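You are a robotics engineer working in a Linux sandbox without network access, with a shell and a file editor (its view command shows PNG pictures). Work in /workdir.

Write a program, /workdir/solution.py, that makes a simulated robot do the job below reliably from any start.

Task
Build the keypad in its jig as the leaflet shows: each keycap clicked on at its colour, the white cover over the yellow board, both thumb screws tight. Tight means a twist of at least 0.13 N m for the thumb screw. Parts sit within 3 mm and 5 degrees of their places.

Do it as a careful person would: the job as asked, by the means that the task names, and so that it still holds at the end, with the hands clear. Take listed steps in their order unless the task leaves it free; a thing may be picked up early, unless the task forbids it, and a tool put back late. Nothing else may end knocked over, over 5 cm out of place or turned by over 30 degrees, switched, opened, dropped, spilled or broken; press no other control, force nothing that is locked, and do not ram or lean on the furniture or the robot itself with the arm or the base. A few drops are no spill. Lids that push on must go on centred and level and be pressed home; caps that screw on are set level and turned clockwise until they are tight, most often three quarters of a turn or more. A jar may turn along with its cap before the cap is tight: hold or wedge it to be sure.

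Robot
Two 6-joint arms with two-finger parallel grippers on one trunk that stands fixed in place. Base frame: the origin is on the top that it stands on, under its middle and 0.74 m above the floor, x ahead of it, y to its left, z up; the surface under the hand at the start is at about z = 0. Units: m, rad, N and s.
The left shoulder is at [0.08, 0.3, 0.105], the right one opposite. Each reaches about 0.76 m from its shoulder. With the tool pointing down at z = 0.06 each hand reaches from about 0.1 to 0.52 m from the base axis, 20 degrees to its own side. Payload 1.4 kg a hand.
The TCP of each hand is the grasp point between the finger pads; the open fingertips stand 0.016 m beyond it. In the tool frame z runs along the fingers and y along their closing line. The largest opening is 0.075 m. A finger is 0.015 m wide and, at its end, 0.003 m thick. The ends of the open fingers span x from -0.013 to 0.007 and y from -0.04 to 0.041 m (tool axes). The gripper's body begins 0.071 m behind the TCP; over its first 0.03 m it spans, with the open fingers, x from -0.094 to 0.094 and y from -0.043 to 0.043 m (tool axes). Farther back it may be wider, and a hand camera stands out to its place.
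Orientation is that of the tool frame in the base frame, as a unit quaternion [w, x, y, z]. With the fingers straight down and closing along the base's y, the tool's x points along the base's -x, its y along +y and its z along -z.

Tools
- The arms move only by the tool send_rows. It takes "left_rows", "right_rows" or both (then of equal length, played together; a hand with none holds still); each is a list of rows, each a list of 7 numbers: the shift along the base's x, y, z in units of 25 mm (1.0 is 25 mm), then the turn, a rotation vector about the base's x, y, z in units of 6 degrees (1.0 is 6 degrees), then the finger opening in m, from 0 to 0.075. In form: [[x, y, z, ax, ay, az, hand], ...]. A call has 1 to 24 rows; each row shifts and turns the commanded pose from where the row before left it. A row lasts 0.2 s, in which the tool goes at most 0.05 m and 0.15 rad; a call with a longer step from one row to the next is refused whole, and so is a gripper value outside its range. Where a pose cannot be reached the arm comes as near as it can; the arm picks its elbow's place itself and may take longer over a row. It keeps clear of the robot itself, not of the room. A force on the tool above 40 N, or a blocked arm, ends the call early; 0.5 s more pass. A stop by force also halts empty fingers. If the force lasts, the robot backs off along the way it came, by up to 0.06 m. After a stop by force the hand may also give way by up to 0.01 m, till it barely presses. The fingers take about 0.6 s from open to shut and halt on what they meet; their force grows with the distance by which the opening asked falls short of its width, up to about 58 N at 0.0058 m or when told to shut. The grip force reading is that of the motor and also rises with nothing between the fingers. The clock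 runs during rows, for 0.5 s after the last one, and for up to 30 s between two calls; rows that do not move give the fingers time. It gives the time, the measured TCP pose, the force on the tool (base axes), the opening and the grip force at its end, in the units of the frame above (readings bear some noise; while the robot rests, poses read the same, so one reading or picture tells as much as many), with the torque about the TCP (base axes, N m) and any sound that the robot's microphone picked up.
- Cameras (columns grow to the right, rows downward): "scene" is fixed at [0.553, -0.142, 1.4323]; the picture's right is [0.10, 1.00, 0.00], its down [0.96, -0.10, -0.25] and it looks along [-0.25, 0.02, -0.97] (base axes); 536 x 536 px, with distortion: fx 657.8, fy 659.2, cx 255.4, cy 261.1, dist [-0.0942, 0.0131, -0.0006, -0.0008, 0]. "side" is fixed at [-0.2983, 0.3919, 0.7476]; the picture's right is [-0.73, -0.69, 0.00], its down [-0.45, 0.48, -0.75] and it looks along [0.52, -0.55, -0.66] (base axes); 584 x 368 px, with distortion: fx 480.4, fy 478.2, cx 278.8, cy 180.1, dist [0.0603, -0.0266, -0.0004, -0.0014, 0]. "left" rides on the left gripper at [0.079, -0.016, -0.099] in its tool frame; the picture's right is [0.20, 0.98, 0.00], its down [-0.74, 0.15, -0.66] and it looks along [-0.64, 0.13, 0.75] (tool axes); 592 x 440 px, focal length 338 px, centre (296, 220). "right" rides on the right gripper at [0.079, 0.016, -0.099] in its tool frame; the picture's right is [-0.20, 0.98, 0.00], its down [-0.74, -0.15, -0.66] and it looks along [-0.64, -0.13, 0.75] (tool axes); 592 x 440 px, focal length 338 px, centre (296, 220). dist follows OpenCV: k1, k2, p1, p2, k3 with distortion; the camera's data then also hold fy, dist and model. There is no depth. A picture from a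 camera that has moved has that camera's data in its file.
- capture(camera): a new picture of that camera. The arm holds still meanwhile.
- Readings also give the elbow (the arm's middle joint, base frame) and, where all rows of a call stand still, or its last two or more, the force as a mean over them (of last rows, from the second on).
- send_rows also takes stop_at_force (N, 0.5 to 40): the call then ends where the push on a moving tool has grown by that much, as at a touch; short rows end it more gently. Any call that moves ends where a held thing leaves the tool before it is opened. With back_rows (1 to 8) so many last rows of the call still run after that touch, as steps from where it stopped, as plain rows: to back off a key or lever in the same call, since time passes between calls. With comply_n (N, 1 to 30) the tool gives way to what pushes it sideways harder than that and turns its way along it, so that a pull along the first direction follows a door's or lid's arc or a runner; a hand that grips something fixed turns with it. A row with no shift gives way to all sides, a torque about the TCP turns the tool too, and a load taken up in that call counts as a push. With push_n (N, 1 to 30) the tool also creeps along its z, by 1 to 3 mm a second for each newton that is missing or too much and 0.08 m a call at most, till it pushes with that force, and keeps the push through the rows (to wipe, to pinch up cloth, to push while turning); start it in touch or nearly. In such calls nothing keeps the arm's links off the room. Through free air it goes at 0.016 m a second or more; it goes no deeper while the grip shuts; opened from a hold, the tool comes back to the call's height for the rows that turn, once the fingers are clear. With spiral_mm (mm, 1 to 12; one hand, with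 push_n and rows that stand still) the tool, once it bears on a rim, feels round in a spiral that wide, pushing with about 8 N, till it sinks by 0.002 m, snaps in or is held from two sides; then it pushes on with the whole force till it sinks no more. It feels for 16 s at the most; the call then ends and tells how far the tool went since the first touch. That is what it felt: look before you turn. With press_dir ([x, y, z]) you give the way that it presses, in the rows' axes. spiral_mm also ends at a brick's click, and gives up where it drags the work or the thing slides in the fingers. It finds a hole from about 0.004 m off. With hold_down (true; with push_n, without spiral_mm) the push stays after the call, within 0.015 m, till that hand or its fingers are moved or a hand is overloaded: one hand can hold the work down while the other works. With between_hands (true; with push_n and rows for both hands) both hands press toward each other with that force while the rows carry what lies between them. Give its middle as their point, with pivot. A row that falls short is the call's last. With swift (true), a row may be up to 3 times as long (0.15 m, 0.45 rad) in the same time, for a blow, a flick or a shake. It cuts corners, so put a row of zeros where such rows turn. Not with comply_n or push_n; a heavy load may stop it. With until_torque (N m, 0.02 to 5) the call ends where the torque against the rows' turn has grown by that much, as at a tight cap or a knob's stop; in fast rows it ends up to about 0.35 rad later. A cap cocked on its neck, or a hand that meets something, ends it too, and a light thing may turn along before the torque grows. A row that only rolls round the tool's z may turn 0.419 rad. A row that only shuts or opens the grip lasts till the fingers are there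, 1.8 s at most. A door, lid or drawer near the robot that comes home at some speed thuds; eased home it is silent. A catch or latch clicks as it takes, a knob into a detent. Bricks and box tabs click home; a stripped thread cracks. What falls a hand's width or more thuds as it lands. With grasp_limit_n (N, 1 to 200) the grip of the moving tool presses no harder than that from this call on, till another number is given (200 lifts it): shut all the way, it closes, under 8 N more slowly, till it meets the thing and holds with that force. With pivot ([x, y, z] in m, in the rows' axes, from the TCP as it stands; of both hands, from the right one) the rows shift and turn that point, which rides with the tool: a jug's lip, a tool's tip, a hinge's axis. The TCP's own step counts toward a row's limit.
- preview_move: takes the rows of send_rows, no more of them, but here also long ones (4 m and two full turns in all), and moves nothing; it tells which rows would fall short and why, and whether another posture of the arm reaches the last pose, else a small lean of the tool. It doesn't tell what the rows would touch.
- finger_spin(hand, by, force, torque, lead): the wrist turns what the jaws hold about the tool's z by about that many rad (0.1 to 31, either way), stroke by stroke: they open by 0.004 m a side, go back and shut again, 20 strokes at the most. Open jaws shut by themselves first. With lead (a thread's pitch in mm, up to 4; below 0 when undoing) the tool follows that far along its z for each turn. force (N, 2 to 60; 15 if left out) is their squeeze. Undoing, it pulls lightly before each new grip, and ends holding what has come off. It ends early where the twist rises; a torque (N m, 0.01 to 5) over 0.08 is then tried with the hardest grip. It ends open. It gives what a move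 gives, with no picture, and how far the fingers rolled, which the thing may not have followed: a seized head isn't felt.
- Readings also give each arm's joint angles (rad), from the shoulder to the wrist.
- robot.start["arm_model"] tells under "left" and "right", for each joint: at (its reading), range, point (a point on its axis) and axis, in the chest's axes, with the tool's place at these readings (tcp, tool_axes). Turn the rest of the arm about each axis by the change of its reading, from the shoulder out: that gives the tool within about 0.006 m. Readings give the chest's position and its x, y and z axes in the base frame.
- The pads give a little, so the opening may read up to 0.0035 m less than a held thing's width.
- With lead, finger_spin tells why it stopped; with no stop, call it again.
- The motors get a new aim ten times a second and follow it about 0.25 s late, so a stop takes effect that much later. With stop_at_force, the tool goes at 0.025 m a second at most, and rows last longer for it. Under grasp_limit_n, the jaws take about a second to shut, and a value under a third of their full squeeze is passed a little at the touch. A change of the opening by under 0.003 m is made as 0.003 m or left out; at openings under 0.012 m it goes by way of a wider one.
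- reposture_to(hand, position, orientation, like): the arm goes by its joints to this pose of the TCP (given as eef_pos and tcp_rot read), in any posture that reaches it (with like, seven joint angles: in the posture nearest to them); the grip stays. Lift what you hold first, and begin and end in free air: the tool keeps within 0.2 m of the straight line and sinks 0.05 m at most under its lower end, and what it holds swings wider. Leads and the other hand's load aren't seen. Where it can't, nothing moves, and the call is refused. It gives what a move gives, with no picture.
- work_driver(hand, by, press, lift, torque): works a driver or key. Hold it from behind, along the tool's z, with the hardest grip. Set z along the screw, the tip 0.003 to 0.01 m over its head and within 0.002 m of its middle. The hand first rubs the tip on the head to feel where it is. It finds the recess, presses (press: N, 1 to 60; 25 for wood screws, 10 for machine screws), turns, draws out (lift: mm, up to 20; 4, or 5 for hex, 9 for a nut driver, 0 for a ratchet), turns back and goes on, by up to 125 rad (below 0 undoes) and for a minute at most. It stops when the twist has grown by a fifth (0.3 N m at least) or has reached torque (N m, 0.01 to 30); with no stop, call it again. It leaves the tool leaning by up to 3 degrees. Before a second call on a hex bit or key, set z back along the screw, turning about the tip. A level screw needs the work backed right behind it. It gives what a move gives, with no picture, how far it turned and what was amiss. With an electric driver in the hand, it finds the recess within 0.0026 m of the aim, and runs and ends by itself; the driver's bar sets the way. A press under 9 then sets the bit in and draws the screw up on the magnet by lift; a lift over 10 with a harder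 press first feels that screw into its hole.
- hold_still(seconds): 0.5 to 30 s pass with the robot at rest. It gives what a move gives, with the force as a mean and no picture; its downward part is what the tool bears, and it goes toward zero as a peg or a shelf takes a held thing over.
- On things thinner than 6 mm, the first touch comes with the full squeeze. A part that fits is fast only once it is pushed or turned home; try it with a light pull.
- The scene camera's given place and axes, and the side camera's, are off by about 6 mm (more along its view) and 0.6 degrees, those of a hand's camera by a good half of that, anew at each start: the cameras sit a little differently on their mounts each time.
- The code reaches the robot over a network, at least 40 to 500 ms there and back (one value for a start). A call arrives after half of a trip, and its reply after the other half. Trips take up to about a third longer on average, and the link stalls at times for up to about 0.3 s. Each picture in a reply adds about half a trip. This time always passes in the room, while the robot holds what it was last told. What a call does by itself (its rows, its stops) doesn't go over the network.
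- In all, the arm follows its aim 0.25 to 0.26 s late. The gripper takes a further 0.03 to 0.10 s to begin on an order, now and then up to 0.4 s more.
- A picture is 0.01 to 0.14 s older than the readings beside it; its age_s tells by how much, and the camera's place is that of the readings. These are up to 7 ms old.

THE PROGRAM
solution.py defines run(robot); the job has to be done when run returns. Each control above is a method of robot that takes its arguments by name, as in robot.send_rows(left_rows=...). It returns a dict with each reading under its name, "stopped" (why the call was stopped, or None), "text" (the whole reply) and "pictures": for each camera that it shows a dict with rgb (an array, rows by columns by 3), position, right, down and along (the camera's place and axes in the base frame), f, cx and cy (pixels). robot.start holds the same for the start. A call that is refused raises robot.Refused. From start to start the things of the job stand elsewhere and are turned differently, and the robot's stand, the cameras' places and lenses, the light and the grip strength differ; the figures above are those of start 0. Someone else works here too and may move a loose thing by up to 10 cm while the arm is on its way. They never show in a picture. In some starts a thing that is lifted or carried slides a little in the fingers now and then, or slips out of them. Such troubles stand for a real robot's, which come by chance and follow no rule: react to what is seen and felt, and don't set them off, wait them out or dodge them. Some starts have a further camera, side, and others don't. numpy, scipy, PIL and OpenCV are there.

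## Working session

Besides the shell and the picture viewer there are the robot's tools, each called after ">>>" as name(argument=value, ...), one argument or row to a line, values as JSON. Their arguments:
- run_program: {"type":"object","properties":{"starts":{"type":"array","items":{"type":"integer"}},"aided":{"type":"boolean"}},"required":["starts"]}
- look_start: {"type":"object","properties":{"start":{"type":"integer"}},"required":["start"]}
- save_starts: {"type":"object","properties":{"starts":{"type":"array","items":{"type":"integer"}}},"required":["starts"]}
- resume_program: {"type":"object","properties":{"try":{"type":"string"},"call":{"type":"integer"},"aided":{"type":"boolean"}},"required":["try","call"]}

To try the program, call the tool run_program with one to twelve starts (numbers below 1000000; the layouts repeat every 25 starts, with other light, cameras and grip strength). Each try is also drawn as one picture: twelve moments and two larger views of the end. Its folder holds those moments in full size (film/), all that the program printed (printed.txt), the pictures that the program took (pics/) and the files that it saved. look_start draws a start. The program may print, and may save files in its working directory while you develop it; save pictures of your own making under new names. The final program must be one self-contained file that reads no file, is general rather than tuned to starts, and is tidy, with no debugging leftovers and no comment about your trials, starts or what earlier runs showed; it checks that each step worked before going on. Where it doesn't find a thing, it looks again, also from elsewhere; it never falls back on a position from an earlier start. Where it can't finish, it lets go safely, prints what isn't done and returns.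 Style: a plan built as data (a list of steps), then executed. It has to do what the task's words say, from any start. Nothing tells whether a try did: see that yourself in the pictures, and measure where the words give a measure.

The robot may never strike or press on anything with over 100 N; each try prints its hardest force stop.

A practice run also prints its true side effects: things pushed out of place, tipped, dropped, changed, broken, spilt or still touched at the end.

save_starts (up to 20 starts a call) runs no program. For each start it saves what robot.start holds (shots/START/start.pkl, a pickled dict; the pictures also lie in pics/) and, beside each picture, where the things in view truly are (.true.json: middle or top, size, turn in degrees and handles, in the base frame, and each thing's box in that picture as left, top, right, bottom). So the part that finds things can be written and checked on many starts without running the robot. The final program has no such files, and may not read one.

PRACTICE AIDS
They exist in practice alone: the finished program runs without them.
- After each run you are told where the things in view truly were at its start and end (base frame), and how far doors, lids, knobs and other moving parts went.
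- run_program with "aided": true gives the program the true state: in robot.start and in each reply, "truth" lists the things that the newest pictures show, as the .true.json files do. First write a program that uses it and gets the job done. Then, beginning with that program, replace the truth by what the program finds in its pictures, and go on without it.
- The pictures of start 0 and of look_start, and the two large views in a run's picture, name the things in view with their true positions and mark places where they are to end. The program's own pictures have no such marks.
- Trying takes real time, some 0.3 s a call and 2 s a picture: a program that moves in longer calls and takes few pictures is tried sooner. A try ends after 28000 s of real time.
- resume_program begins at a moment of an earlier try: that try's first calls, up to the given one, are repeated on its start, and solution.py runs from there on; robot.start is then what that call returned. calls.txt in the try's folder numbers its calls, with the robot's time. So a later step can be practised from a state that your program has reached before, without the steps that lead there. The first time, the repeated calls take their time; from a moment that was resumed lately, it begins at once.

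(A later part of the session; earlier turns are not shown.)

```bash
cd /workdir && cat src/80_job.py
```

```text
# ---------------------------------------------------------------- the job

SLIP = np.r_[0.0015, 0.0003, 0.0015, np.radians([0.3, 1.5, 0.3])]
NARROW = 0.004


@dataclass
class Site:
    """A place for a thing, on a base thing; from how far above it the way in is narrow, and the push that seats it."""
    base: Thing
    at: np.ndarray
    lead_in: float = 0.0
    force: float = 0.0

    @property
    def T(self):
        return self.base.T @ self.at


def lookout(arm, swing, radius=0.19, height=0.15, pitch=0.0):
    """Joint readings for looking at the table; the swing, in degrees, counts outward."""
    return joints_for(arm.side, pose_of(arm.side, (np.radians(swing) * SIDES[arm.side], radius, height, np.pi + pitch, 0, 0)))


def ends_of(kind):
    return np.array([(0.0 if kind.round else 0.09 * end, 0, 0) for end in ENDS])


def misfit(thing, T):
    """How far the thing's ends are from where pose T puts them: across, and up."""
    offsets = apply(thing.place, ends_of(thing.kind)) - apply(T, ends_of(thing.kind))
    return norm(offsets[:, :2], axis=1).max(), offsets[:, 2].max()


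class Job:
    def __init__(self, robot):
        self.robot = robot
        self.arms = [Arm(robot, side) for side in SIDES]
        self.overview = FixedCamera(robot, "scene", self.arms)
        self.world = World([*self.arms, self.overview])
        self.table = self.bare = None
        self.bulk = np.vstack([apply(T, BULK[n].corners)[:, :2] for arm in self.arms
                               for n, T in enumerate(arm.frames(arm.joints)) if n in BULK] + [(-0.25, -0.3), (-0.25, 0.3)])

    # ------------------------------------------------ getting about

    def room(self, arm):
        """Beyond the table's edge there may be a wall, except behind the robot and where it stood at the start."""
        return Room(self.world, arm, self.other(arm), np.vstack([self.table, self.bulk]))

    def other(self, arm):
        return self.arms[arm is self.arms[0]]

    def travel(self, arm, joints, then=()):
        """Go to these joint readings by a clear way, if the robot can also go on to the readings in then."""
        self.park(self.other(arm))
        load = [load_points(arm.held.kind, arm.held.grip), arm.held] if arm.held else []
        stops = self.room(arm).route(arm.joints, joints, max(arm.opening, arm.width), *load)
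        if not stops or not arm.accepts([*stops, *then]):
            arm.refused += then
            raise Refusal(f"the {arm.side} arm has no clear way")
        arm.away = True
        for stop in stops:
            arm.go(stop)

    def park(self, arm):
        if arm.away:
            self.travel(arm, arm.parked)
            arm.away = False

    def approach(self, arm, kind, T):
        """Go to above tool pose T."""
        self.travel(arm, arm.joints_at(above(kind, T)), [arm.joints_at(T)])

    # ------------------------------------------------ looking

    def survey(self):
        """Look over the table with both hands, find the jig and the parts, and park the arms."""
        world, pictures = self.world, self.robot.start["pictures"]
        views = [self.overview.view_of(pictures["scene"])]
        for arm in self.arms:
            arm.calibrate(pictures[arm.side])
            views.append(arm.view_of(pictures[arm.side]))
        for arm in self.arms:
            arm.opening = NARROW
            arm.go(lookout(arm, np.degrees(arm.joints[0]) * SIDES[arm.side]))
        for arm in self.arms:
            for swing, radius in ((-82, 0.21), (-58, 0.19), (-30, 0.19), (0, 0.19)):
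                arm.go(lookout(arm, swing, radius))
                views.append(arm.capture())
            arm.parked = arm.joints
        for eye in (*self.arms, self.overview):
            eye.hue = table_hue(world, [view for view in views if view.eye is eye])
        self.table = Overhead(world, views, 0).table()
        for arm in self.arms:
            for swing in range(10, 60, 10):
                if self.room(arm).gaps(lookout(arm, swing), 0.03).min() < 0.012:
                    break
                arm.parked = lookout(arm, swing)
            arm.go(arm.parked)
            views.append(arm.capture())
        views.append(self.overview.capture())
        self.table = Overhead(world, views, 0).table()
        self.find([JIG], views)
        overhead = Overhead(world, views, 0)
        self.table, self.bare = overhead.table(), overhead.bare > 0.6
        world.add(LEAFLET, overhead.leaflet(world.of(JIG)[0])[1], doubt(5, 0.2, 0.05, 1))
        for wanted in ([CASE, BOARD, COVER, BLOCK], [SCREW] * 2 + [CAPS[colour] for colour, _, _ in KEYS]):
            search(world, views, wanted, within(self.table, CELLS) > 0.02)
        for board in world.of(BOARD):
            world.add(REST, flat(*board.T[:2, 3], heading(board.T)), doubt(1, 0.2, 0.05, 1))
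        self.bare |= footprints(world.things, 0.02)

    def find(self, wanted, views):
        if search(self.world, views, wanted, within(self.table, CELLS) > 0.02):
            raise Trouble(f"the {wanted[0].name} is not to be seen")

    def look(self, arm):
        """Correct the beliefs about the held thing and those near the hand by a new picture; tells which were seen."""
        view, seen = arm.capture(), []
        if arm.held and any(self.world.observe_held(view, arm.held, SLIP * more).score > 0.5 for more in (1, 4)):
            seen.append(arm.held)
        for thing in sorted(self.world.things, key=lambda thing: -thing.kind.shape.radius):
            near = norm(thing.T[:3, 3] - arm.T[:3, 3]) < 0.12 + thing.kind.shape.radius
            if near and not thing.holder and thing.kind not in (LEAFLET, REST) and self.world.observe(view, thing).score > 0.5:
                seen.append(thing)
        return seen

    # ------------------------------------------------ handling

    def pick(self, thing, grasp):
        arm, kind, hold = grasp.room.arm, thing.kind, inverse(thing.T) @ grasp.T
        arm.opening = kind.width + SPARE
        self.approach(arm, kind, grasp.T)
        self.world.loosen(thing, doubt(2, 0, 0, 0 if kind.round else 1))
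        if thing not in self.look(arm):
            raise Trouble(f"the {kind.name} is not where it was")
        arm.move(shifted(thing.T @ hold, UP * (np.ptp(kind.shape.corners[:, 2]) * kind.round + 0.02 * (not kind.round) - kind.tips + 0.005)))
        self.world.loosen(thing, doubt(0.5, 0, 0, 0))
        if thing not in self.look(arm):
            raise Trouble(f"the {kind.name} is not where it was")
        arm.move(thing.T @ hold, 0.3)
        arm.settle(thing.T @ hold, within=0.001)
        arm.grip(0.0)
        if abs(arm.width + 0.0012 - kind.width) > 0.0025:
            raise Trouble(f"the fingers missed the {kind.name}")
        thing.holder, arm.held, thing.grip = arm, thing, inverse(arm.T) @ thing.T
        thing.grip[1, 3] = 0
        arm.move(above(kind, arm.T), 0.3)
        if thing not in self.look(arm):
            raise Trouble(f"the {kind.name} is not seen in the fingers")

    def put(self, thing, site, grasp):
        arm, kind = thing.holder, thing.kind
        spin = inverse(site.T) @ grasp.T @ thing.grip

        def over(height):
            return shifted(site.T @ spin @ inverse(thing.grip), UP * height)

        def align(height):
            for _ in range(3):
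                arm.move(over(height), 0.3)
                arm.settle(over(height), apply(thing.grip, ends_of(kind)))
                self.world.loosen(site.base, doubt(0.2, 0, 0, 0.05) * (site.base.kind is not JIG))
                seen = self.look(arm)
                if misfit(thing, site.T)[0] < 0.001:
                    break
            arm.settle(over(height), apply(thing.grip, ends_of(kind)), 0.0004)

        self.approach(arm, kind, grasp.T)
        self.look(arm)
        if site.force:
            for _ in range(3):
                align(site.lead_in)
                if self.seat(arm, site, over):
                    break
            else:
                raise Trouble(f"the {kind.name} does not go home")
        else:
            arm.move(over(0.004), 0.3)
            arm.move(over(-0.0005), 0.1, free=False)
        self.let_go(arm)

    def seat(self, arm, site, over):
        thing = arm.held
        arm.move(over(0.002 * (thing.kind in CAPS.values())), 0.08, free=False)
        for feeling in ({}, dict(spiral_mm=3)):
            heard = arm.push(site.force, **feeling)
            self.look(arm)
            if "snap" in heard if thing.kind in CAPS.values() else misfit(thing, site.T)[1] < 0.002:
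                return True
        arm.move(over(site.lead_in), 0.2, free=False)

    def let_go(self, arm):
        thing, place = arm.held, arm.held.place
        arm.grip(thing.kind.width + SPARE)
        thing.holder = arm.held = None
        self.world.relocate(thing, flat(*place[:2, 3], heading(place), place[2, 3]), doubt(1, 1, 0.3, 0.01 if thing.kind.round else 0.5))
        arm.move(above(thing.kind, arm.T), 0.3)

    def stopovers(self, thing):
        """Where the thing can be left between two grasps, with the cost of each."""
        jig = self.world.of(JIG)[0]
        spots, costs = free_spots(self.world, thing, self.table, self.bare)
        return spots, costs

    def fit(self, kind, base, at, lead_in, force):
        """Bring a loose thing of this kind to its site on the base and seat it."""
        site = Site(self.world.of(base)[0], at, lead_in, force)
        loose = [thing for thing in self.world.of(kind) if not thing.fitted]
        thing = min(loose, key=lambda thing: (not thing.holder, norm(thing.T[:3, 3] - site.T[:3, 3])))
        for _ in range(8):
            goal = site.T
            take, place, put = plan_move([self.room(arm) for arm in self.arms], thing, goal, lambda: self.stopovers(thing))
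            if not thing.holder:
                self.pick(thing, take)
            elif place is not goal:
                self.put(thing, Site(self.world.of(JIG)[0], inverse(self.world.of(JIG)[0].T) @ place), put)
            else:
                arm = thing.holder
                self.put(thing, site, put)
                seen = self.look(arm)
                across, up = misfit(thing, site.T)
                if across < 0.0025 and up < 0.002:
                    thing.fitted = True
                    self.world.relocate(thing, pose((*thing.T[:2, 3], site.T[2, 3]), flat(0, 0, heading(thing.T))[:3, :3]), doubt(0.4, 0.2, 0.05, 0.01 if kind.round else 0.2))
                    return
        raise Trouble(f"the {kind.name} does not stay in its place")

    def stroke_range(self, screw):
        """The arm, and the first and last pose of its tool, for the longest clear clockwise stroke on the screw."""
        strokes = []
        for room in map(self.room, self.arms):
            poses = screw.T @ SPINS @ shifted(next(holds(SCREW))[1], UP * 0.002)
            rolls = joints_for(room.arm.side, poses)[:, 5]
            run = []
            for n in np.argsort(rolls):
                cost = room.cost(screw, poses[n], 0.034) if -1.3 < rolls[n] < 1.45 else np.inf
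                run = (run + [(cost, poses[n])])[-11:] if cost < 6 else []
                if len(run) > 2:
                    strokes.append((np.mean([cost for cost, _ in run]) + 30 / len(run), room.arm, [T for _, T in run]))
        if not strokes:
            raise Trouble("there is no room to turn the thumb screw")
        return min(strokes, key=lambda stroke: stroke[0])[1:]

    def tighten(self, kind, base, at):
        site = Site(self.world.of(base)[0], at)
        screw = min(self.world.of(kind), key=lambda thing: norm(thing.T[:3, 3] - site.T[:3, 3]))
        arm, poses = self.stroke_range(screw)
        holds = [inverse(flat(*screw.T[:2, 3], 0, screw.T[2, 3])) @ T for T in poses]
        angle = (len(poses) - 1) * 2 * np.pi / len(SPINS)

        def over(n):
            return flat(*screw.T[:2, 3], 0, site.T[2, 3]) @ holds[n]

        arm.opening = 0.034
        self.approach(arm, kind, over(0))
        self.look(arm)
        arm.move(over(0), 0.3)
        for stroke in range(int(60 / angle)):
            self.world.loosen(screw, doubt(0.2, 0.7, 0, 0))
            if stroke % 4 == 0:
                self.look(arm)
            arm.settle(over(0), within=0.0008)
            stopped = arm.spin(angle)
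            print(stroke, stopped, arm.reply.get("fingers rolled"), arm.reply.get("strokes"), fmt(screw.T), six(difference(arm.T, over(-1))), arm.width, arm.joints[5])
            if stopped:
                break
            arm.opening = 0.034
            arm.move(over(0), 1.0)
        arm.grip(0.034)
        self.world.loosen(screw, doubt(0.2, 0.7, 0, 0))
        self.look(arm)
        print(fmt(screw.T))
        arm.move(above(kind, arm.T), 0.3)


class Refusal(Trouble):
    """A move that the robot cannot make; nothing has moved."""


# Each step: what it is, the skill, and its arguments (the part, what it goes on and where; lead-in in m, push in N).
HOLES = {"first": -0.106, "second": 0.106}
PLAN = [
    ("find the parts", Job.survey, ()),
    ("set the case into the jig", Job.fit, (CASE, JIG, flat(0, 0, 0, 0.008), 0.013, 12)),
    ("set the board onto its pins", Job.fit, (BOARD, CASE, flat(0, 0, 0, 0.018), 0.009, 6)),
    *((f"click on a {colour} keycap", Job.fit, (CAPS[colour], BOARD, flat(x * MM, y * MM, 0, 0.0056), 0.007, 15))
      for colour, x, y in KEYS),
    ("put on the cover", Job.fit, (COVER, CASE, flat(0, 0, 0, 0.012), 0.01, 8)),
    *((f"put in the {name} thumb screw", Job.fit, (SCREW, COVER, flat(x, 0, 0, 0.0165), 0.009, 4)) for name, x in HOLES.items()),
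    *((f"tighten the {name} thumb screw", Job.tighten, (SCREW, COVER, flat(x, 0, 0, 0.013))) for name, x in HOLES.items()),
]
```

```bash
cd /workdir && cat src/30_vision.py src/40_kinematics.py
```

```text
# ---------------------------------------------------------------- pictures

OPPONENT = np.array([[0.17, 0.22, 0.11], [0.8, -0.8, 0.0], [0.35, 0.35, -0.7]])


def tone(rgb):
    """Brightness and two hues; differences of it do not depend on the light's strength or cast."""
    return np.log(rgb + 14.0) @ OPPONENT.T


def likeness(seen, expected):
    return 2 * (seen * expected).sum(-1) / ((seen ** 2).sum(-1) + (expected ** 2).sum(-1) + 1e-9)


class View:
    """A picture with its lens and its camera's pose."""

    def __init__(self, picture):
        self.rgb = np.ascontiguousarray(picture["rgb"], np.uint8)
        axes = np.array([picture["right"], picture["down"], picture["along"]], float).T
        self.T = pose(picture["position"], Rotation.from_matrix(axes).as_matrix())
        self.focal = np.array([picture["f"], picture.get("fy", picture["f"])])
        self.centre = np.array([picture["cx"], picture["cy"]]) - 0.5
        self.dist = np.array(picture.get("dist", np.zeros(5)), float)
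        self.free = np.zeros(self.rgb.shape[:2], np.uint8)
        self.free[3:-3, 3:-3] = 1

    def pixels(self, points):
        """Where points, given in the camera's axes, show."""
        xy = np.clip(points[..., :2] / np.maximum(points[..., 2:], 1e-3), -9, 9)
        if self.dist.any():
            k1, k2, p1, p2, k3 = self.dist
            x, y, r2 = xy[..., 0], xy[..., 1], np.minimum((xy ** 2).sum(-1), 2.5)
            gain = 1 + r2 * (k1 + r2 * (k2 + r2 * k3))
            xy = np.stack([x * gain + 2 * p1 * x * y + p2 * (r2 + 2 * x * x),
                           y * gain + p1 * (r2 + 2 * y * y) + 2 * p2 * x * y], -1)
        return xy * self.focal + self.centre

    def shows(self, pixels):
        u, v = np.moveaxis(np.rint(pixels).astype(int), -1, 0)
        return self.free[np.clip(v, 0, self.free.shape[0] - 1), np.clip(u, 0, self.free.shape[1] - 1)] > 0

    def sample(self, pixels):
        grid = pixels.reshape(len(pixels), -1, 2).astype(np.float32)
        colours = cv2.remap(self.rgb, grid, None, cv2.INTER_LINEAR, borderMode=cv2.BORDER_REPLICATE)
        return np.float32(colours).reshape(pixels.shape[:-1] + (3,))

    def tones(self):
        return cv2.transform(cv2.log(np.float32(cv2.GaussianBlur(self.rgb, (0, 0), 1.1)) + 14), OPPONENT)

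    def hide(self, points):
        """Leave out the part of the picture that these points, in the camera's axes, span."""
        if (points[:, 2] > 0).any():
            outline = cv2.convexHull(self.pixels(points).round().astype(np.int32))
            cv2.fillConvexPoly(self.free, outline, 0)
            cv2.polylines(self.free, [outline], True, 0, 6)


def render(scene, rays, palettes=PALETTES[:1]):
    """Depth and, for each palette, tone along rays, in a scene of (shape, pose in the camera's axes) on the table."""
    depth, paint, light = np.full(len(rays), np.inf), np.full(len(rays), MATERIAL["wood"]), np.ones(len(rays))
    for shape, T in scene:
        near = np.flatnonzero(norm(np.cross(rays, T[:3, 3]), axis=1) <= shape.radius)
        if len(near):
            far, material, normal = shape.cast(inverse(T)[:3, 3], rays[near] @ T[:3, :3])
            first = far < depth[near]
            near = near[first]
            depth[near], paint[near], light[near] = far[first], material[first], 0.62 + 0.38 * normal[first, 2].clip(0)
    return depth, tone(palettes[:, paint] * light[:, None])


class Outline:
    """The edges that a shape at a pose (in the camera's axes) should show, with their changes of colour."""

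    def __init__(self, view, shape, T, others=(), gap=1.5, most=600):
        self.view, eye = view, inverse(T)[:3, 3]
        facing = ((eye - shape.points)[:, None] * shape.normals).sum(-1) > 0
        seen = apply(T, shape.points)
        index = np.flatnonzero(((facing[:, 0] != facing[:, 1]) | (facing.all(1) & shape.sharp))
                               & (seen[:, 2] > 0.02) & view.shows(view.pixels(seen)))
        index = index[np.random.default_rng(0).permutation(len(index))[:3 * most]]
        rays, far = unit(seen[index]), norm(seen[index], axis=1)
        across = np.cross(rays, shape.tangents[index] @ T[:3, :3].T)
        side = across / (norm(across, axis=1, keepdims=True) + 1e-9) * gap / view.focal[0]
        depth, tones = render([(shape, T), *others], np.vstack([rays, unit(rays + side), unit(rays - side)]),
                              shape.palettes)
        (own, *beside), (_, one, other) = np.split(depth, 3), np.split(tones, 3, axis=1)
        keep = np.flatnonzero((own > far - 0.0004) & (np.minimum(*beside) > far - 0.012)
                              & (norm(one - other, axis=2)[0] > 0.12) & (norm(across, axis=1) > 0.25))[:most]
        self.changes = (one - other)[:, keep, None]
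        self.strength = norm(self.changes[0, :, 0], axis=1)
        self.points, self.tangents = shape.points[index[keep]], shape.tangents[index[keep]]
        self.side = (side * far[:, None])[keep] @ T[:3, :3]

    def project(self, T):
        """The pixels of the edge points and the normals of the edges there."""
        at, ahead, beside = (self.view.pixels(apply(T, self.points + d)) for d in (0, self.tangents * 1e-4, self.side))
        normal = unit((ahead - at)[:, ::-1] * [1, -1] + 1e-12)
        return at, normal * np.sign(((beside - at) * normal).sum(1))[:, None]

    def search(self, T, reach):
        """For each point: how far along its normal the picture has such an edge, and how alike that is."""
        at, normal = self.project(T)
        steps, rows = np.arange(-reach - 2, reach + 3), np.arange(len(at))
        line = at[:, None] + steps[:, None] * normal[:, None]
        along = (normal[:, ::-1] * [1, -1])[:, None]
        profile = sum(self.view.sample(line + k * along) for k in (-0.8, 0.8)) / 2
        ahead, behind = (profile[:, 3:-1] + profile[:, 4:]) / 2, (profile[:, 1:-3] + profile[:, :-4]) / 2
        alike = likeness(tone(ahead) - tone(behind), self.changes)
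        weights = (self.changes @ OPPONENT) / ((ahead + behind) / 2 + 14)
        slope = profile[:, 2:] - profile[:, :-2]
        before, here, after = ((s * weights).sum(-1) for s in (slope[:, :-2], slope[:, 1:-1], slope[:, 2:]))
        alike *= (here >= before) & (here > after) & (here > 0) & self.view.shows(line[:, 2:-2])
        best = (alike.max(0) * np.exp(-0.5 * (steps[2:-2] / reach) ** 2)).argmax(1)
        chosen = alike[:, rows, best].argmax(0), rows, best
        alike, before, here, after = alike[chosen], before[chosen], here[chosen], after[chosen]
        offset = steps[2:-2][best] + np.clip(0.5 * (before - after) / np.minimum(before - 2 * here + after, -1e-9), -1, 1)
        return at, normal, offset, np.where(alike > 0.3, alike, 0)

    def gradient(self, T, normal):
        """How a nudge of the pose moves each point along its normal, in pixels."""
        points = apply(T, self.points)
        pull = normal * self.view.focal / points[:, 2:]
        pull = np.c_[pull, -(pull * points[:, :2]).sum(1) / points[:, 2]]
        return np.c_[pull, np.cross(points - T[:3, 3], pull)]


@dataclass
class Fit:
    T: np.ndarray
    information: np.ndarray
    score: float = 0.0
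    count: int = 0
    sought: int = 0


def fit(view, shape, T, prior, others=(), reaches=(8, 5, 3, 2, 2), expected=None):
    """Refine a shape's pose in the camera's axes; the score is the share of its edges that are found."""
    expected = T if expected is None else expected
    for n, reach in enumerate(reaches):
        if n in (0, len(reaches) - 2):
            outline = Outline(view, shape, T, others)
        if len(outline.points) < 8:
            return Fit(T, np.zeros((6, 6)))
        _, normal, offset, alike = outline.search(T, reach)
        J, step = outline.gradient(T, normal), np.zeros(6)
        trust = alike * np.minimum(outline.strength / 0.5, 1) * min(1.0, 150 / len(alike)) / 0.6 ** 2
        for scale in (reach / 1.5, reach / 2.5, reach / 3.5, reach / 3.5):
            weight = trust / (1 + ((offset - J @ step) / scale) ** 2) ** 2
            information = J.T @ (J * weight[:, None])
            step = np.linalg.solve(information + prior, J.T @ (weight * offset) + prior @ difference(expected, T))
        T = nudged(T, step)
    found = (alike > 0) & (abs(offset - J @ step) < 1.0)
    strength = np.minimum(outline.strength, 0.6)
    return Fit(T, information, float(strength @ found / strength.sum()), int(found.sum()), len(found))


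def best_shifts(view, shape, T, reach, others=()):
    """Slide the shape's outline over the picture: the pose where it matches best, and how well."""
    outline = Outline(view, shape, T, others, gap=2.0, most=160)
    if len(outline.points) < 8:
        return T, 0.0
    tones, (at, normal) = view.tones(), outline.project(T)
    steps = np.arange(-reach, reach + 1, 2.0)
    shifts = np.stack(np.meshgrid(steps, steps), -1).reshape(-1, 2)
    grid = (at[:, None] + shifts).astype(np.float32)
    one, other = (cv2.remap(tones, grid + np.float32(k * normal[:, None]), None, cv2.INTER_LINEAR,
                            borderMode=cv2.BORDER_REPLICATE) for k in (2.5, -2.5))
    alike = likeness(one - other, np.float32(outline.changes)).max(0).clip(0) ** 2
    score = np.where(view.shows(grid), alike, 0.1).mean(0)
    best = (score * (1 - 0.15 * (shifts ** 2).sum(1) / reach ** 2)).argmax()
    middle = apply(T, outline.points).mean(0)
    goal = middle + np.r_[shifts[best] / view.focal * middle[2], 0]
    return pose(rotation=turn(np.cross(unit(middle), unit(goal)))) @ T, float(score[best])


# ---------------------------------------------------------------- arm kinematics

SIDES = dict(left=1, right=-1)
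AXES = np.eye(3)[[2, 1, 1, 1, 0, 2]]
LINKS = np.array([(0.02, 0, 0), (0, 0, 0.264), (-0.06, 0, 0.245), (0, 0, 0.074), (0, 0, 0), (0.044, 0, 0.1663)])
LIMITS = np.array([(-2.58, 2.58), (-1.53, 2.05), (0.3, 3.05), (-1.535, 1.535), (-1.53, 1.53), (-2.059, 2.059)])
FOREARM, KINK = np.hypot(*LINKS[2, ::2]), np.arctan2(*LINKS[2, ::2])
DOWN = np.diag([-1.0, 1.0, -1.0])


def shoulder(side):
    return np.array([0.06, 0.3 * SIDES[side], 0.105])


def link_frames(side, joints, flaws=None):
    """The poses at the six joints and, last, of the tool; each can have a small flaw, in its own axes."""
    frames, T = [], pose(shoulder(side))
    for n, rotation in enumerate(turn(AXES * joints[:, None])):
        frames.append(T if flaws is None else T @ flaws[n])
        T = frames[-1] @ pose(rotation @ LINKS[n], rotation)
    return frames + [T if flaws is None else T @ flaws[6]]


def posture_of(side, T):
    """Tool poses as swing, radius of the wrist, height of the tool, pitch, sideways lean and roll."""
    x, y, _ = np.moveaxis(T[..., :3, 3] - T[..., :3, :3] @ LINKS[5] - shoulder(side), -1, 0)
    T, radius = np.moveaxis(T, (-2, -1), (0, 1)), np.hypot(x, y)
    out, across = (x * T[0, :3] + y * T[1, :3]) / radius, (x * T[1, :3] - y * T[0, :3]) / radius
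    return np.array([np.arctan2(y, x), radius, T[2, 3], np.arctan2(out[2], T[2, 2]) % (2 * np.pi),
                     -np.arcsin(np.clip(across[2], -1, 1)), np.arctan2(across[0], across[1])])


def pose_of(side, posture):
    swing, radius, height, pitch, lean, roll = posture
    rotation = Rotation.from_euler("ZYX", (swing, pitch, lean)).as_matrix() @ turn(UP * roll)
    x, y, _ = shoulder(side) + radius * np.array([np.cos(swing), np.sin(swing), 0]) + rotation @ LINKS[5]
    return pose((x, y, height), rotation)


def joints_for(side, T):
    """The joint angles that put the tool at T; where it is too far, the elbow is past its limit."""
    swing, radius, height, pitch, lean, roll = posture_of(side, T)
    r = radius - LINKS[0, 0] - LINKS[3, 2] * np.sin(pitch)
    z = height - T[..., 2, :3] @ LINKS[5] - shoulder(side)[2] - LINKS[3, 2] * np.cos(pitch)
    upper = LINKS[1, 2]
    bend = np.arccos(np.clip((r * r + z * z - upper ** 2 - FOREARM ** 2) / (2 * upper * FOREARM), -1, 1))
    lift = np.arctan2(r, z) - np.arctan2(FOREARM * np.sin(bend), upper + FOREARM * np.cos(bend))
    return np.stack([swing, lift, bend - KINK, pitch - lift - bend + KINK, lean, roll], -1)


def slack(joints):
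    """How far the joints are from their nearest limit, in rad."""
    return np.minimum(joints - LIMITS[:, 0], LIMITS[:, 1] - joints).min(-1)
```

```bash
cd /workdir && cat src/50_parts.py src/70_world.py
```

```text
# ---------------------------------------------------------------- the parts, in mm, with +x toward the cable gland

KEY_COLOURS = ("red", "green", "blue", "orange", "black")
KEYS = [(colour, -74 + 32 * n, y) for n, colour in enumerate(KEY_COLOURS) for y in (-12.5, 12.5)]
ENDS = (-1, 1)


def guide(middle, length, face, top, across=False):
    """A chamfered block of the jig, whose inner face is that far from the jig's middle."""
    profile = [(0, 8), (0, top - 2), (2.6, top), (9.8, top), (9.8, 8)]
    corners = np.array([(middle + end * length / 2, face + np.sign(face) * u, z) for end in ENDS for u, z in profile])
    return corners[:, [1, 0, 2]] if across else corners


def mark(x, y, diameter, z, sides=20):
    return lathe(x, y, (diameter, z), (diameter, z + 0.02), sides=sides), "hole"


def jig_solids():
    yield box(0, 0, 300, 99.6, 0, 8), "plate"
    yield guide(0, 49.8, -123, 17.6, across=True), "stop"
    for end in ENDS:
        yield guide(18 * end, 13.8, 123, 15.8, across=True), "guide"
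        for side in ENDS:
            yield guide(95.2 * end, 29.8, 28.9 * side, 15.8), "guide"


def case_solids():
    yield box(0, 0, 244, 56, 0, 2.5, 4), "floor"
    for end in ENDS:
        yield box(0, 26.5 * end, 238, 3, 0, 12), "case"
        yield box(120.5 * end, 0, 3, 50, 0, 12), "case"
        yield box(116.5 * end, 0, 4.3, 47.6, 2, 17), "case"
        yield lathe(106 * end, 0, (12, 2), (12, 30.4)), "case"
        yield lathe(106 * end, 0, (12, 30.4), (12, 30.5)), "brass"
        yield mark(106 * end, 0, 5.2, 30.5, 12)
        for x in (-88, 0, 88):
            yield lathe(x, 14.5 * end, (8.8, 2), (8.8, 18), sides=16), "case"


def board_solids():
    yield box(0, 0, 190, 46, 0, 1.6), "yellow"
    yield box(76, 2.9, 8.8, 26, 1.6, 11.4), "mint"
    for end in ENDS:
        yield mark(88 * end, -14.1, 4.0, 1.6, 12)
    for colour, x, y in KEYS:
        yield box(x, y, 21.2, 18, 1.6, 1.62, 1.5), colour
        yield box(x, y, 11.9, 11.9, 1.6, 5.35), "black"
        yield box(x, y, 11.9, 11.9, 5.35, 5.4), "steel"
        yield lathe(x, y, (4, 5.4), (4, 8.9), (2.5, 10.4), sides=8), "stem"


def cover_solids():
    yield box(0, 0, 244, 56, 0, 23, 4), "white"
    for end in ENDS:
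        yield mark(106 * end, 0, 6.7, 23, 12)
    for colour, x, y in KEYS:
        yield mark(x, y, 16.7, 23)
    for colour, x, y in KEYS[::2]:
        yield box(x, 0, 21.8, 3, 23, 23.02), colour


def cap_solids(colour):
    yield lathe(0, 0, (15, 0), (15, 14.5), (14.2, 15.6), (12.5, 16), sides=28), colour


def screw_solids():
    yield lathe(0, 0, (5, 0), (5, 10), sides=8), "steel"
    yield lathe(0, 0, (17.8, 10), (17.8, 25.9), sides=28), "knurl"
    yield lathe(0, 0, (17.8, 25.9), (17.8, 26), sides=28), "metal"


def block_solids():
    yield box(0, 0, 90, 36, 0, 14), "guide"


def rest_solids():
    yield box(0, 0, 170, 50, 0, 4), "case"
    for end in ENDS:
        yield box(62 * end, 0, 14, 54, 0, 13), "case"


def leaflet_solids():
    yield np.vstack([box(0, 0, 420, 193, 0, 1), box(0, 0, 420, 1, 264, 265)]), "paper"


def finger_solids(width):
    sections = [(5, -5.2, 0.3, 3.25, 16.2), (6, -26, 0.4, 6.9, -10), (6, -62, 4, 25.6, -55), (6, -90, 4, 33, -66)]
    for side in ENDS:
        rings = [[(x, side * (width / 2 + y), z) for x, y in ((near, gap), (near, back), (far, gap), (far, gap + 1.5))]
                 for near, far, gap, back, z in sections]
        for ring, following in zip(rings, rings[1:]):
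            yield np.array(ring + following), "finger"


@dataclass(eq=False)
class Kind:
    """A sort of thing: the height at which it shows, its width in the fingers and their tips' height on it."""
    name: str
    shape: Shape
    level: float = 0.008
    width: float = 0.0
    tips: float = 0.0
    round: bool = False


JIG = Kind("jig", Shape(jig_solids()))
LEAFLET = Kind("leaflet", Shape(leaflet_solids(), 6.0))
BLOCK = Kind("screw block", Shape(block_solids()))
REST = Kind("board rest", Shape(rest_solids()))
CASE = Kind("case", Shape(case_solids()), 0.008, 0.056, 0.004)
BOARD = Kind("board", Shape(board_solids()), 0.017, 0.046, -0.003)
COVER = Kind("cover", Shape(cover_solids()), 0.025, 0.056, 0.008)
SCREW = Kind("thumb screw", Shape(screw_solids(), 1.0), 0.025, 0.018, 0.015, True)
CAPS = {colour: Kind(colour + " keycap", Shape(cap_solids(colour), 1.0), 0.008, 0.015, 0.007, True) for colour in KEY_COLOURS}

# The robot's own bulk. The solids of an arm are listed by the joint in whose frame they are fixed.
FEET = [(0.06, -0.3, 0.085, 0.21), (0.06, 0.3, 0.085, 0.21), (0.0, 0.0, 0.1, 0.1)]
POLE = [lathe(0, 0, (96, 0), (96, 36)), lathe(0, 0, (66, 36), (66, 118))] + [
    np.vstack([lathe(25 - 0.29 * z, 0, (36, z), sides=8) for z in (low, low + 70)]) for low in range(110, 750, 70)]
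LINK_SOLIDS = {0: [box(0, 0, 76, 204, -105, -99), lathe(0, 0, (72, -105), (72, 32), sides=8)],
               2: [box(0, 0, 56, 60, -294, -40, 12), box(0, 0, 76, 84, -40, 40, 12)],
               3: [box(60, 0, 76, 84, -283, -205, 12), box(0, 0, 60, 84, -275, -205, 12), box(0, 0, 54, 64, -205, 32, 12)],
               4: [box(-31, 0, 122, 62, -30, 30, 8), box(0, 0, 60, 70, -74, -30, 8)],
               6: [lathe(-44, 0, (64, -136), (64, -95), sides=8), box(-40, 0, 100, 140, -95, -60),
                   box(35, 0, 60, 20, -112, -90), box(83, 0, 44, 74, -118, -82)]}
# ---------------------------------------------------------------- what is known of the table

class Thing:
    """A part: at pose T on the table, or at pose grip in the tool frame of its holder."""

    def __init__(self, kind, T, doubt):
        self.kind, self.T, self.doubt, self.holder, self.grip, self.fitted = kind, T, doubt, None, None, False

    def correct(self, step):
        self.T = nudged(self.T, step)

    @property
    def place(self):
        return self.holder.T @ self.grip if self.holder else self.T


def fit_noise(view, shape, T):
    """The covariance of a fit's errors that more edge points would not average out."""
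    pixel = norm(T[:3, 3]) / view.focal[0]
    blur = 0.5 * pixel / shape.radius
    return block_diag(np.eye(3) * (0.0001 + 0.3 * pixel) ** 2 + np.outer(T[:3, 3], T[:3, 3]) * blur ** 2,
                      np.eye(3) * (0.0015 + blur) ** 2)


class World:
    """One Kalman filter over the flaws of the arms and cameras and the poses of the things."""

    def __init__(self, eyes):
        self.cov, self.slots, self.things = np.zeros((0, 0)), {}, []
        for eye in eyes:
            self.enrol(eye)

    def enrol(self, member):
        self.slots[member] = np.arange(len(member.doubt)) + len(self.cov)
        self.cov = block_diag(self.cov, np.diag(member.doubt ** 2))

    def add(self, kind, T, doubt):
        thing = Thing(kind, T, doubt)
        self.enrol(thing)
        self.things.append(thing)
        return thing

    def forget(self, thing):
        self.things.remove(thing)
        del self.slots[thing]
        kept = np.concatenate(list(self.slots.values()))
        self.cov = self.cov[np.ix_(kept, kept)]
        self.slots = {member: np.searchsorted(kept, slots) for member, slots in self.slots.items()}

    def of(self, kind):
        return [thing for thing in self.things if thing.kind is kind]

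    def fade(self, slots, share, doubt):
        """Keep only a share of what was learnt about these states, and add doubt."""
        self.cov[slots] *= share
        self.cov[:, slots] *= share
        self.cov[slots, slots] += doubt ** 2

    def relocate(self, thing, T, doubt):
        thing.T = T
        self.fade(self.slots[thing], 0.0, doubt)

    def loosen(self, thing, doubt):
        self.fade(self.slots[thing], 1.0, doubt)

    def camera(self, view):
        return view.eye.frames(view.joints)[-1] @ view.eye.mount

    def scene(self, view, without=None):
        """The things as shapes in the camera's axes."""
        into = inverse(self.camera(view))
        return [(thing.kind.shape, inverse(view.eye.mount) @ thing.grip if thing.holder is view.eye else into @ thing.place)
                for thing in self.things if thing is not without]

    def wander(self, view):
        arm = view.eye
        if view.joints is not None and view.joints is not arm.last_seen:
            share = np.exp(-0.05 - norm(view.joints - arm.last_seen) / 0.4)
            arm.error[-1] *= share
            self.fade(self.slots[arm][-6:], share, arm.doubt[-6:] * np.sqrt(1 - share ** 2))
            arm.last_seen = view.joints

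    def match(self, view, thing, T, cov):
        """Fit the thing near pose T in the camera's axes, where cov tells how far off that may be."""
        shape, others, scale = thing.kind.shape, self.scene(view, thing), view.focal[0] / max(norm(T[:3, 3]), 0.1)
        sideways = np.eye(3) - np.outer(unit(T[:3, 3]), unit(T[:3, 3]))
        slide = np.sqrt(np.linalg.eigvalsh(sideways @ cov[:3, :3] @ sideways)[-1])
        reach = 2.5 * scale * np.hypot(slide, 0.5 * shape.radius * np.sqrt(np.trace(cov[3:, 3:])))
        rough = best_shifts(view, shape, T, int(min(reach, 50)), others)[0] if reach > 9 else T
        found = fit(view, shape, rough, np.linalg.inv(cov), others, (8, 5, 3, 2, 2) if reach > 5 else (5, 3, 2, 2), T)
        step = difference(found.T, T)
        if step @ np.linalg.solve(cov, step) > 36 or found.count < 12:
            found.score = 0.0
        return found

    def observe(self, view, thing, least=0.5):
        """Correct all beliefs by where the view shows the thing, if it does; gives the fit."""
        self.wander(view)
        camera = self.camera(view)
        T, H = inverse(camera) @ thing.T, np.zeros((6, len(self.cov)))
        H[:, self.slots[thing]] = np.eye(6)
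        H[:, self.slots[view.eye]] = -np.hstack([lever(thing.T[:3, 3] - F[:3, 3]) @ both(F[:3, :3])
                                                 for F in view.eye.frames(view.joints)])
        H = both(camera[:3, :3].T) @ H
        link = self.cov @ H.T
        cov = H @ link + fit_noise(view, thing.kind.shape, T)
        found = self.match(view, thing, T, cov)
        if found.score >= least:
            step = link @ np.linalg.solve(cov, difference(found.T, T))
            for member, slots in self.slots.items():
                member.correct(step[slots])
            self.cov -= link @ found.information @ np.linalg.solve(np.eye(6) + cov @ found.information, link.T)
            self.cov = (self.cov + self.cov.T) / 2
        return found

    def observe_held(self, view, thing, slip, least=0.5):
        """Correct the grip by where the view shows the held thing; slip is its doubt in the tool's axes."""
        into = inverse(view.eye.mount)
        axes = both(into[:3, :3]) @ lever(thing.grip[:3, 3] - (0, 0, 0.012)) * slip
        T = into @ thing.grip
        cov = axes @ axes.T + fit_noise(view, thing.kind.shape, T)
        found = self.match(view, thing, T, cov)
        if found.score >= least:
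            thing.grip = view.eye.mount @ nudged(T, axes @ axes.T @ np.linalg.solve(cov, difference(found.T, T)))
        return found
```

```bash
cd /workdir && cat src/72_search.py
```

```text
# ---------------------------------------------------------------- finding things on the table

CELL = 0.003
CELLS = np.stack(np.meshgrid(np.arange(-0.48, 0.75, CELL), np.arange(-0.81, 0.81, CELL), indexing="ij"), -1)
WOOD = tone(np.array(COLOURS["wood"]))


def closeness(hues, hue, width):
    return np.exp(-0.5 * (norm(hues - hue, axis=-1) / width) ** 2)


def table_hue(world, views):
    """The commonest warm hue that one camera shows just in front of the robot."""
    points, hues = np.mgrid[0.08:0.4:0.01, -0.4:0.4:0.01, 0:1].reshape(3, -1).T, []
    for view in views:
        pixels = view.pixels(apply(inverse(world.camera(view)), points))
        hues.append(tone(view.sample(pixels))[view.shows(pixels), 1:])
    hues, hue = np.vstack(hues), WOOD[1:]
    for width in (0.12, 0.08, 0.06, 0.04, 0.03, 0.02, 0.02):
        hue = np.average(hues, 0, closeness(hues, hue, width) + 1e-12)
    return hue


def contrast(view):
    """The picture's tones, less those of the bare table nearby."""
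    tones = view.tones()
    few, near = tones[::4, ::4], np.r_[0, view.eye.hue]
    for _ in range(3):
        bare = (closeness(few[..., 1:], near[..., 1:], 0.03) * view.free[::4, ::4] + 1e-9)[..., None]
        usual = np.r_[(few[..., :1] * bare).sum() / bare.sum(), view.eye.hue]
        near = (cv2.GaussianBlur(few * bare, (0, 0), 9) + 0.02 * usual) / (cv2.GaussianBlur(bare, (0, 0), 9)[..., None] + 0.02)
    return np.float32(tones - cv2.resize(near, tones.shape[1::-1]))


def slide(image, kernel):
    return cv2.filter2D(image, -1, kernel, borderType=cv2.BORDER_CONSTANT)


def detail(image):
    return image - cv2.GaussianBlur(image, (0, 0), 2.0, borderType=cv2.BORDER_CONSTANT)


def spun(image, degrees):
    return cv2.warpAffine(image, cv2.getRotationMatrix2D(((len(image) - 1) / 2,) * 2, degrees, 1), image.shape[:2])


def peaks(scores, cells, most, apart):
    """The best places in score maps, given as (degrees, map), as (score, pose)."""
    best, angle = np.zeros(cells.shape[:2], np.float32), np.zeros(cells.shape[:2])
    for degrees, score in scores:
        angle[score > best] = np.radians(degrees)
        best = np.maximum(best, score)
    for _ in range(most):
        cell = np.unravel_index(best.argmax(), best.shape)
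        yield float(best[cell]), flat(*cells[cell], angle[cell])
        best[norm(cells - cells[cell], axis=-1) < apart] = 0


def template(shape, palette, step, rim):
    """The contrast that the shape shows from above, and the cells that it and a rim of table cover."""
    size = step * int((norm(shape.corners[:, :2], axis=1).max() + rim) / CELL / step + 1)
    steps = np.arange(-size, size + 1) * CELL
    points = np.stack(np.meshgrid(steps, steps, [0.0], indexing="ij"), -1).reshape(-1, 3)
    material = shape.cast(100 * UP, unit(points - 100 * UP))[1].reshape(len(steps), -1)
    tones = np.float32((tone(palette[material]) - WOOD) * (material >= 0)[..., None])
    around = np.float32(cv2.distanceTransform(np.uint8(material < 0), cv2.DIST_L2, 3) * CELL <= rim)
    return cv2.GaussianBlur(tones, (0, 0), 0.7 * step)[::step, ::step].copy(), around[::step, ::step].copy()


class Overhead:
    """What some views show on a level plane, cell by cell, and where any of them sees the bare table."""

    def __init__(self, world, views, level, allowed=True):
        points = np.dstack([CELLS, np.full(CELLS.shape[:2], level)]).astype(np.float32)
        total, self.bare = np.zeros(CELLS.shape[:2] + (7,), np.float32), np.zeros(CELLS.shape[:2], np.float32)
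        for view in views:
            camera = world.camera(view)
            seen = apply(inverse(camera).astype(np.float32), points)
            pixels, far = view.pixels(seen).astype(np.float32), norm(seen, axis=-1)
            shown = view.shows(pixels) & (seen[..., 2] > 0) & (camera[2, 3] > 0.3 * far)
            for leaflet in world.of(LEAFLET):
                into = inverse(leaflet.T) @ camera
                shown[shown] = LEAFLET.shape.cast(into[:3, 3], unit(seen[shown]) @ into[:3, :3].T)[1] < 0
            values, far = cv2.remap(contrast(view), pixels, None, cv2.INTER_LINEAR)[shown], far[shown, None]
            total[shown] += np.c_[values, values ** 2, far ** 0] * (view.focal[0] / 1000) ** 2 * camera[2, 3] ** 3 / far ** 5
            self.bare[shown] = np.maximum(self.bare[shown], closeness(values[:, 1:], 0, 0.035))
        self.allowed = allowed & np.ones(self.bare.shape, bool)
        self.layers = total / (total[..., 6:] + 0.02) * self.allowed[..., None]
        for x, y, length, width in FEET:
            self.layers[(abs(CELLS - (x, y)) < (length / 2, width / 2)).all(-1)] = 0

    def table(self):
        """The corners of the table top, as far as it is seen."""
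        solid = cv2.morphologyEx(np.uint8(self.bare > 0.5), cv2.MORPH_OPEN, np.ones((7, 7)))
        _, patches = cv2.connectedComponents(cv2.dilate(solid, np.ones((11, 11))))
        cells = CELLS[(patches == np.bincount(patches[solid > 0]).argmax()) & (solid > 0)]
        return cells[ConvexHull(cells).vertices]

    def leaflet(self, jig):
        """Where, near the jig, the leaflet's front foot best follows an edge of the bare table, as (score, pose)."""
        x, y = np.meshgrid(*[np.arange(-42, 43) * 2 * CELL] * 2, indexing="ij")
        inside, front = (abs(x) < 0.21) & (abs(y) < 0.0965), (abs(x) < 0.228) & (abs(y + 0.085) < 0.03)
        kernel = np.float32(sum(weight * part / part.sum() for weight, part in
                                ((1, front & ~inside), (-0.7, front & inside), (-0.5, inside))))
        beside = abs((CELLS - jig.T[:2, 3]) @ jig.T[:2, :2])
        bare, near = cv2.pyrDown(np.maximum(self.bare, (beside < (0.155, 0.055)).all(-1))), norm(beside[::2, ::2], axis=-1) < 0.36
        scores = ((degrees, slide(bare, spun(kernel, degrees)) * near) for degrees in range(0, 360, 2))
        return next(peaks(scores, CELLS[::2, ::2], 1, 0.0))

    def places(self, kind):
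        """Where it looks most like this kind of thing, as (likeness, pose)."""
        layers, step = (self.layers, 1) if kind.round else (cv2.pyrDown(self.layers), 2)
        looks = [template(kind.shape, palette, step, 0.006 if kind.round else 0.012) for palette in kind.shape.palettes]
        if kind is BOARD:  # Glare comes and goes on it; its fine pattern stays.
            pattern, looks = detail(layers[..., :3]), [(detail(tones), around) for tones, around in looks]
            layers = np.dstack([pattern, pattern ** 2, layers[..., 6]])
        care = np.float32([0.1 if len(looks) > 1 else 1, 1, 1])
        allowed = self.allowed & (cv2.blur(self.bare, (19, 19) if kind.round else (61, 61)) > (0.42 if kind.round else 0.15))

        def score(degrees, tones, around):
            expected = spun(tones, degrees)
            power = expected ** 2 @ care
            return degrees, 2 * sum(slide(layers[..., c], expected[..., c] * care[c]) for c in range(3)) / (
                slide(layers[..., 3:6] @ care, spun(around, degrees)) + slide(layers[..., 6], 0.7 * power)
                + 0.3 * power.sum()) * allowed[::step, ::step]

        scores = (score(degrees, *look) for degrees in range(0, 1 if kind.round else 360, 5) for look in looks)
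        return peaks(scores, CELLS[::step, ::step], 8 if kind.round else 6, max(0.02, 0.25 * kind.shape.radius))


def best_views(world, views, thing):
    """The views that show some of the thing, those that show it whole and large first."""
    def merit(view):
        points = apply(inverse(world.camera(view)) @ thing.T, thing.kind.shape.points[::5])
        share = (view.shows(view.pixels(points)) & (points[:, 2] > 0)).mean()
        return share ** 2 * np.sqrt(view.focal[0] / norm(points.mean(0))) * (share > 0.1)

    merits = {view: merit(view) for view in views}
    return sorted((view for view in views if merits[view] > 0), key=merits.get, reverse=True)


def evidence(world, views, thing):
    """How well the best views bear out that the thing is where it is believed to be."""
    fits = (world.observe(view, thing, least=np.inf) for view in best_views(world, views, thing))
    scores = sorted(islice((found.score for found in fits if found.sought >= 12), 3), reverse=True)[:2]
    return float(np.mean(scores)) * (1.0 if len(scores) > 1 else 0.9) if scores else 0.0


def gland_evidence(world, views, T):
    """How much the spot where a case at T has its cable gland differs from the table on both sides of it."""
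    spots = np.array([(x, y + side, 0.008) for side in (0, -0.013, 0.013) for x in (0.126, 0.129, 0.132) for y in (-0.002, 0, 0.002)])
    total, weights = 0.04, 0.5
    for view in views:
        points = apply(inverse(world.camera(view)) @ T, spots)
        pixels = view.pixels(points)
        clear = (view.shows(pixels) & (points[:, 2] > 0) & np.isinf(render(world.scene(view), unit(points))[0])).reshape(3, -1)
        tones = tone(view.sample(pixels)).reshape(3, -1, 3)
        gaps = [norm((tones[0, clear[0]] - np.median(tones[n, clear[n]], 0)) * (0.3, 1, 1), axis=1).sum() for n in (1, 2) if clear[n].any()]
        if gaps:
            sharpness = (view.focal[0] / norm(points[0]) / 1000) ** 2
            total, weights = total + sharpness * min(gaps), weights + sharpness * clear[0].sum()
    return total / weights


def standing(world, kind, T):
    """The poses that a thing found at about T may have."""
    if kind is SCREW:
        holes = [block.T @ flat(0.022 * end, 0, 0, 0.004) for block in world.of(BLOCK) for end in ENDS]
        return [hole for hole in holes if norm(hole[:2, 3] - T[:2, 3]) < 0.016] or [T]
    return [T @ flat(0, 0, yaw, 0.013 * (kind is BOARD)) for yaw in ((0, np.pi) if kind in (JIG, BOARD, COVER) else (0,))]


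def occupied(world, kind, T):
    """Whether a known thing is where one of this kind seems to be."""
    return any(thing.kind.shape.distance(apply(inverse(thing.T), T[None, :3, 3] * (1, 1, 0)) * (1, 1, 0) + 0.002 * UP)
               < 0.004 + 0.008 * thing.kind.round for thing in world.things
               if not thing.holder and (kind, thing.kind) not in ((SCREW, BLOCK), (BOARD, REST)))


def search(world, views, wanted, allowed):
    """Add to the world those of the wanted kinds, one for each mention, that the views show in the allowed cells."""
    wanted, candidates, doubtful = list(wanted), [], []
    for level in sorted({kind.level for kind in wanted}):
        overhead = Overhead(world, views, level, allowed)
        for kind in dict.fromkeys(kind for kind in wanted if kind.level == level):
            candidates += [(score, kind, T) for score, T in overhead.places(kind) if score > 0.25]
    candidates += [(0.8, SCREW, block.T @ flat(0.022 * end, 0)) for block in world.of(BLOCK) for end in ENDS]
    for queue, least in ((candidates, 0.75), (doubtful, 0.55)):
        for score, kind, T in sorted(queue, key=lambda candidate: -candidate[0] - (not candidate[1].round)):
            if kind not in wanted or occupied(world, kind, T):
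                continue
            rough = doubt(4, 0.2, 0.05, 0.01) if kind.round else doubt(20 if kind is JIG else 7, 0.2, 0.05, 4)
            thing, tried = world.add(kind, T, rough), []
            for thing.T in standing(world, kind, T):
                tried.append((evidence(world, views, thing), thing.T))
            proof, thing.T = max(tried, key=lambda trial: trial[0])
            if proof < least:
                world.forget(thing)
                doubtful += [(proof, kind, T)] * (queue is candidates and proof >= 0.55)
                continue
            wanted.remove(kind)
            shown = best_views(world, views, thing)
            for view in shown:
                world.observe(view, thing)
            if kind is CASE:
                thing.T = max(thing.T, thing.T @ flat(0, 0, np.pi), key=lambda T: gland_evidence(world, shown, T))
    return wanted


def within(corners, points):
    """How far points lie inside the convex outline of these corners."""
    planes = ConvexHull(corners).equations
    return -(points[..., :2] @ planes[:, :2].T + planes[:, 2]).max(-1)
```

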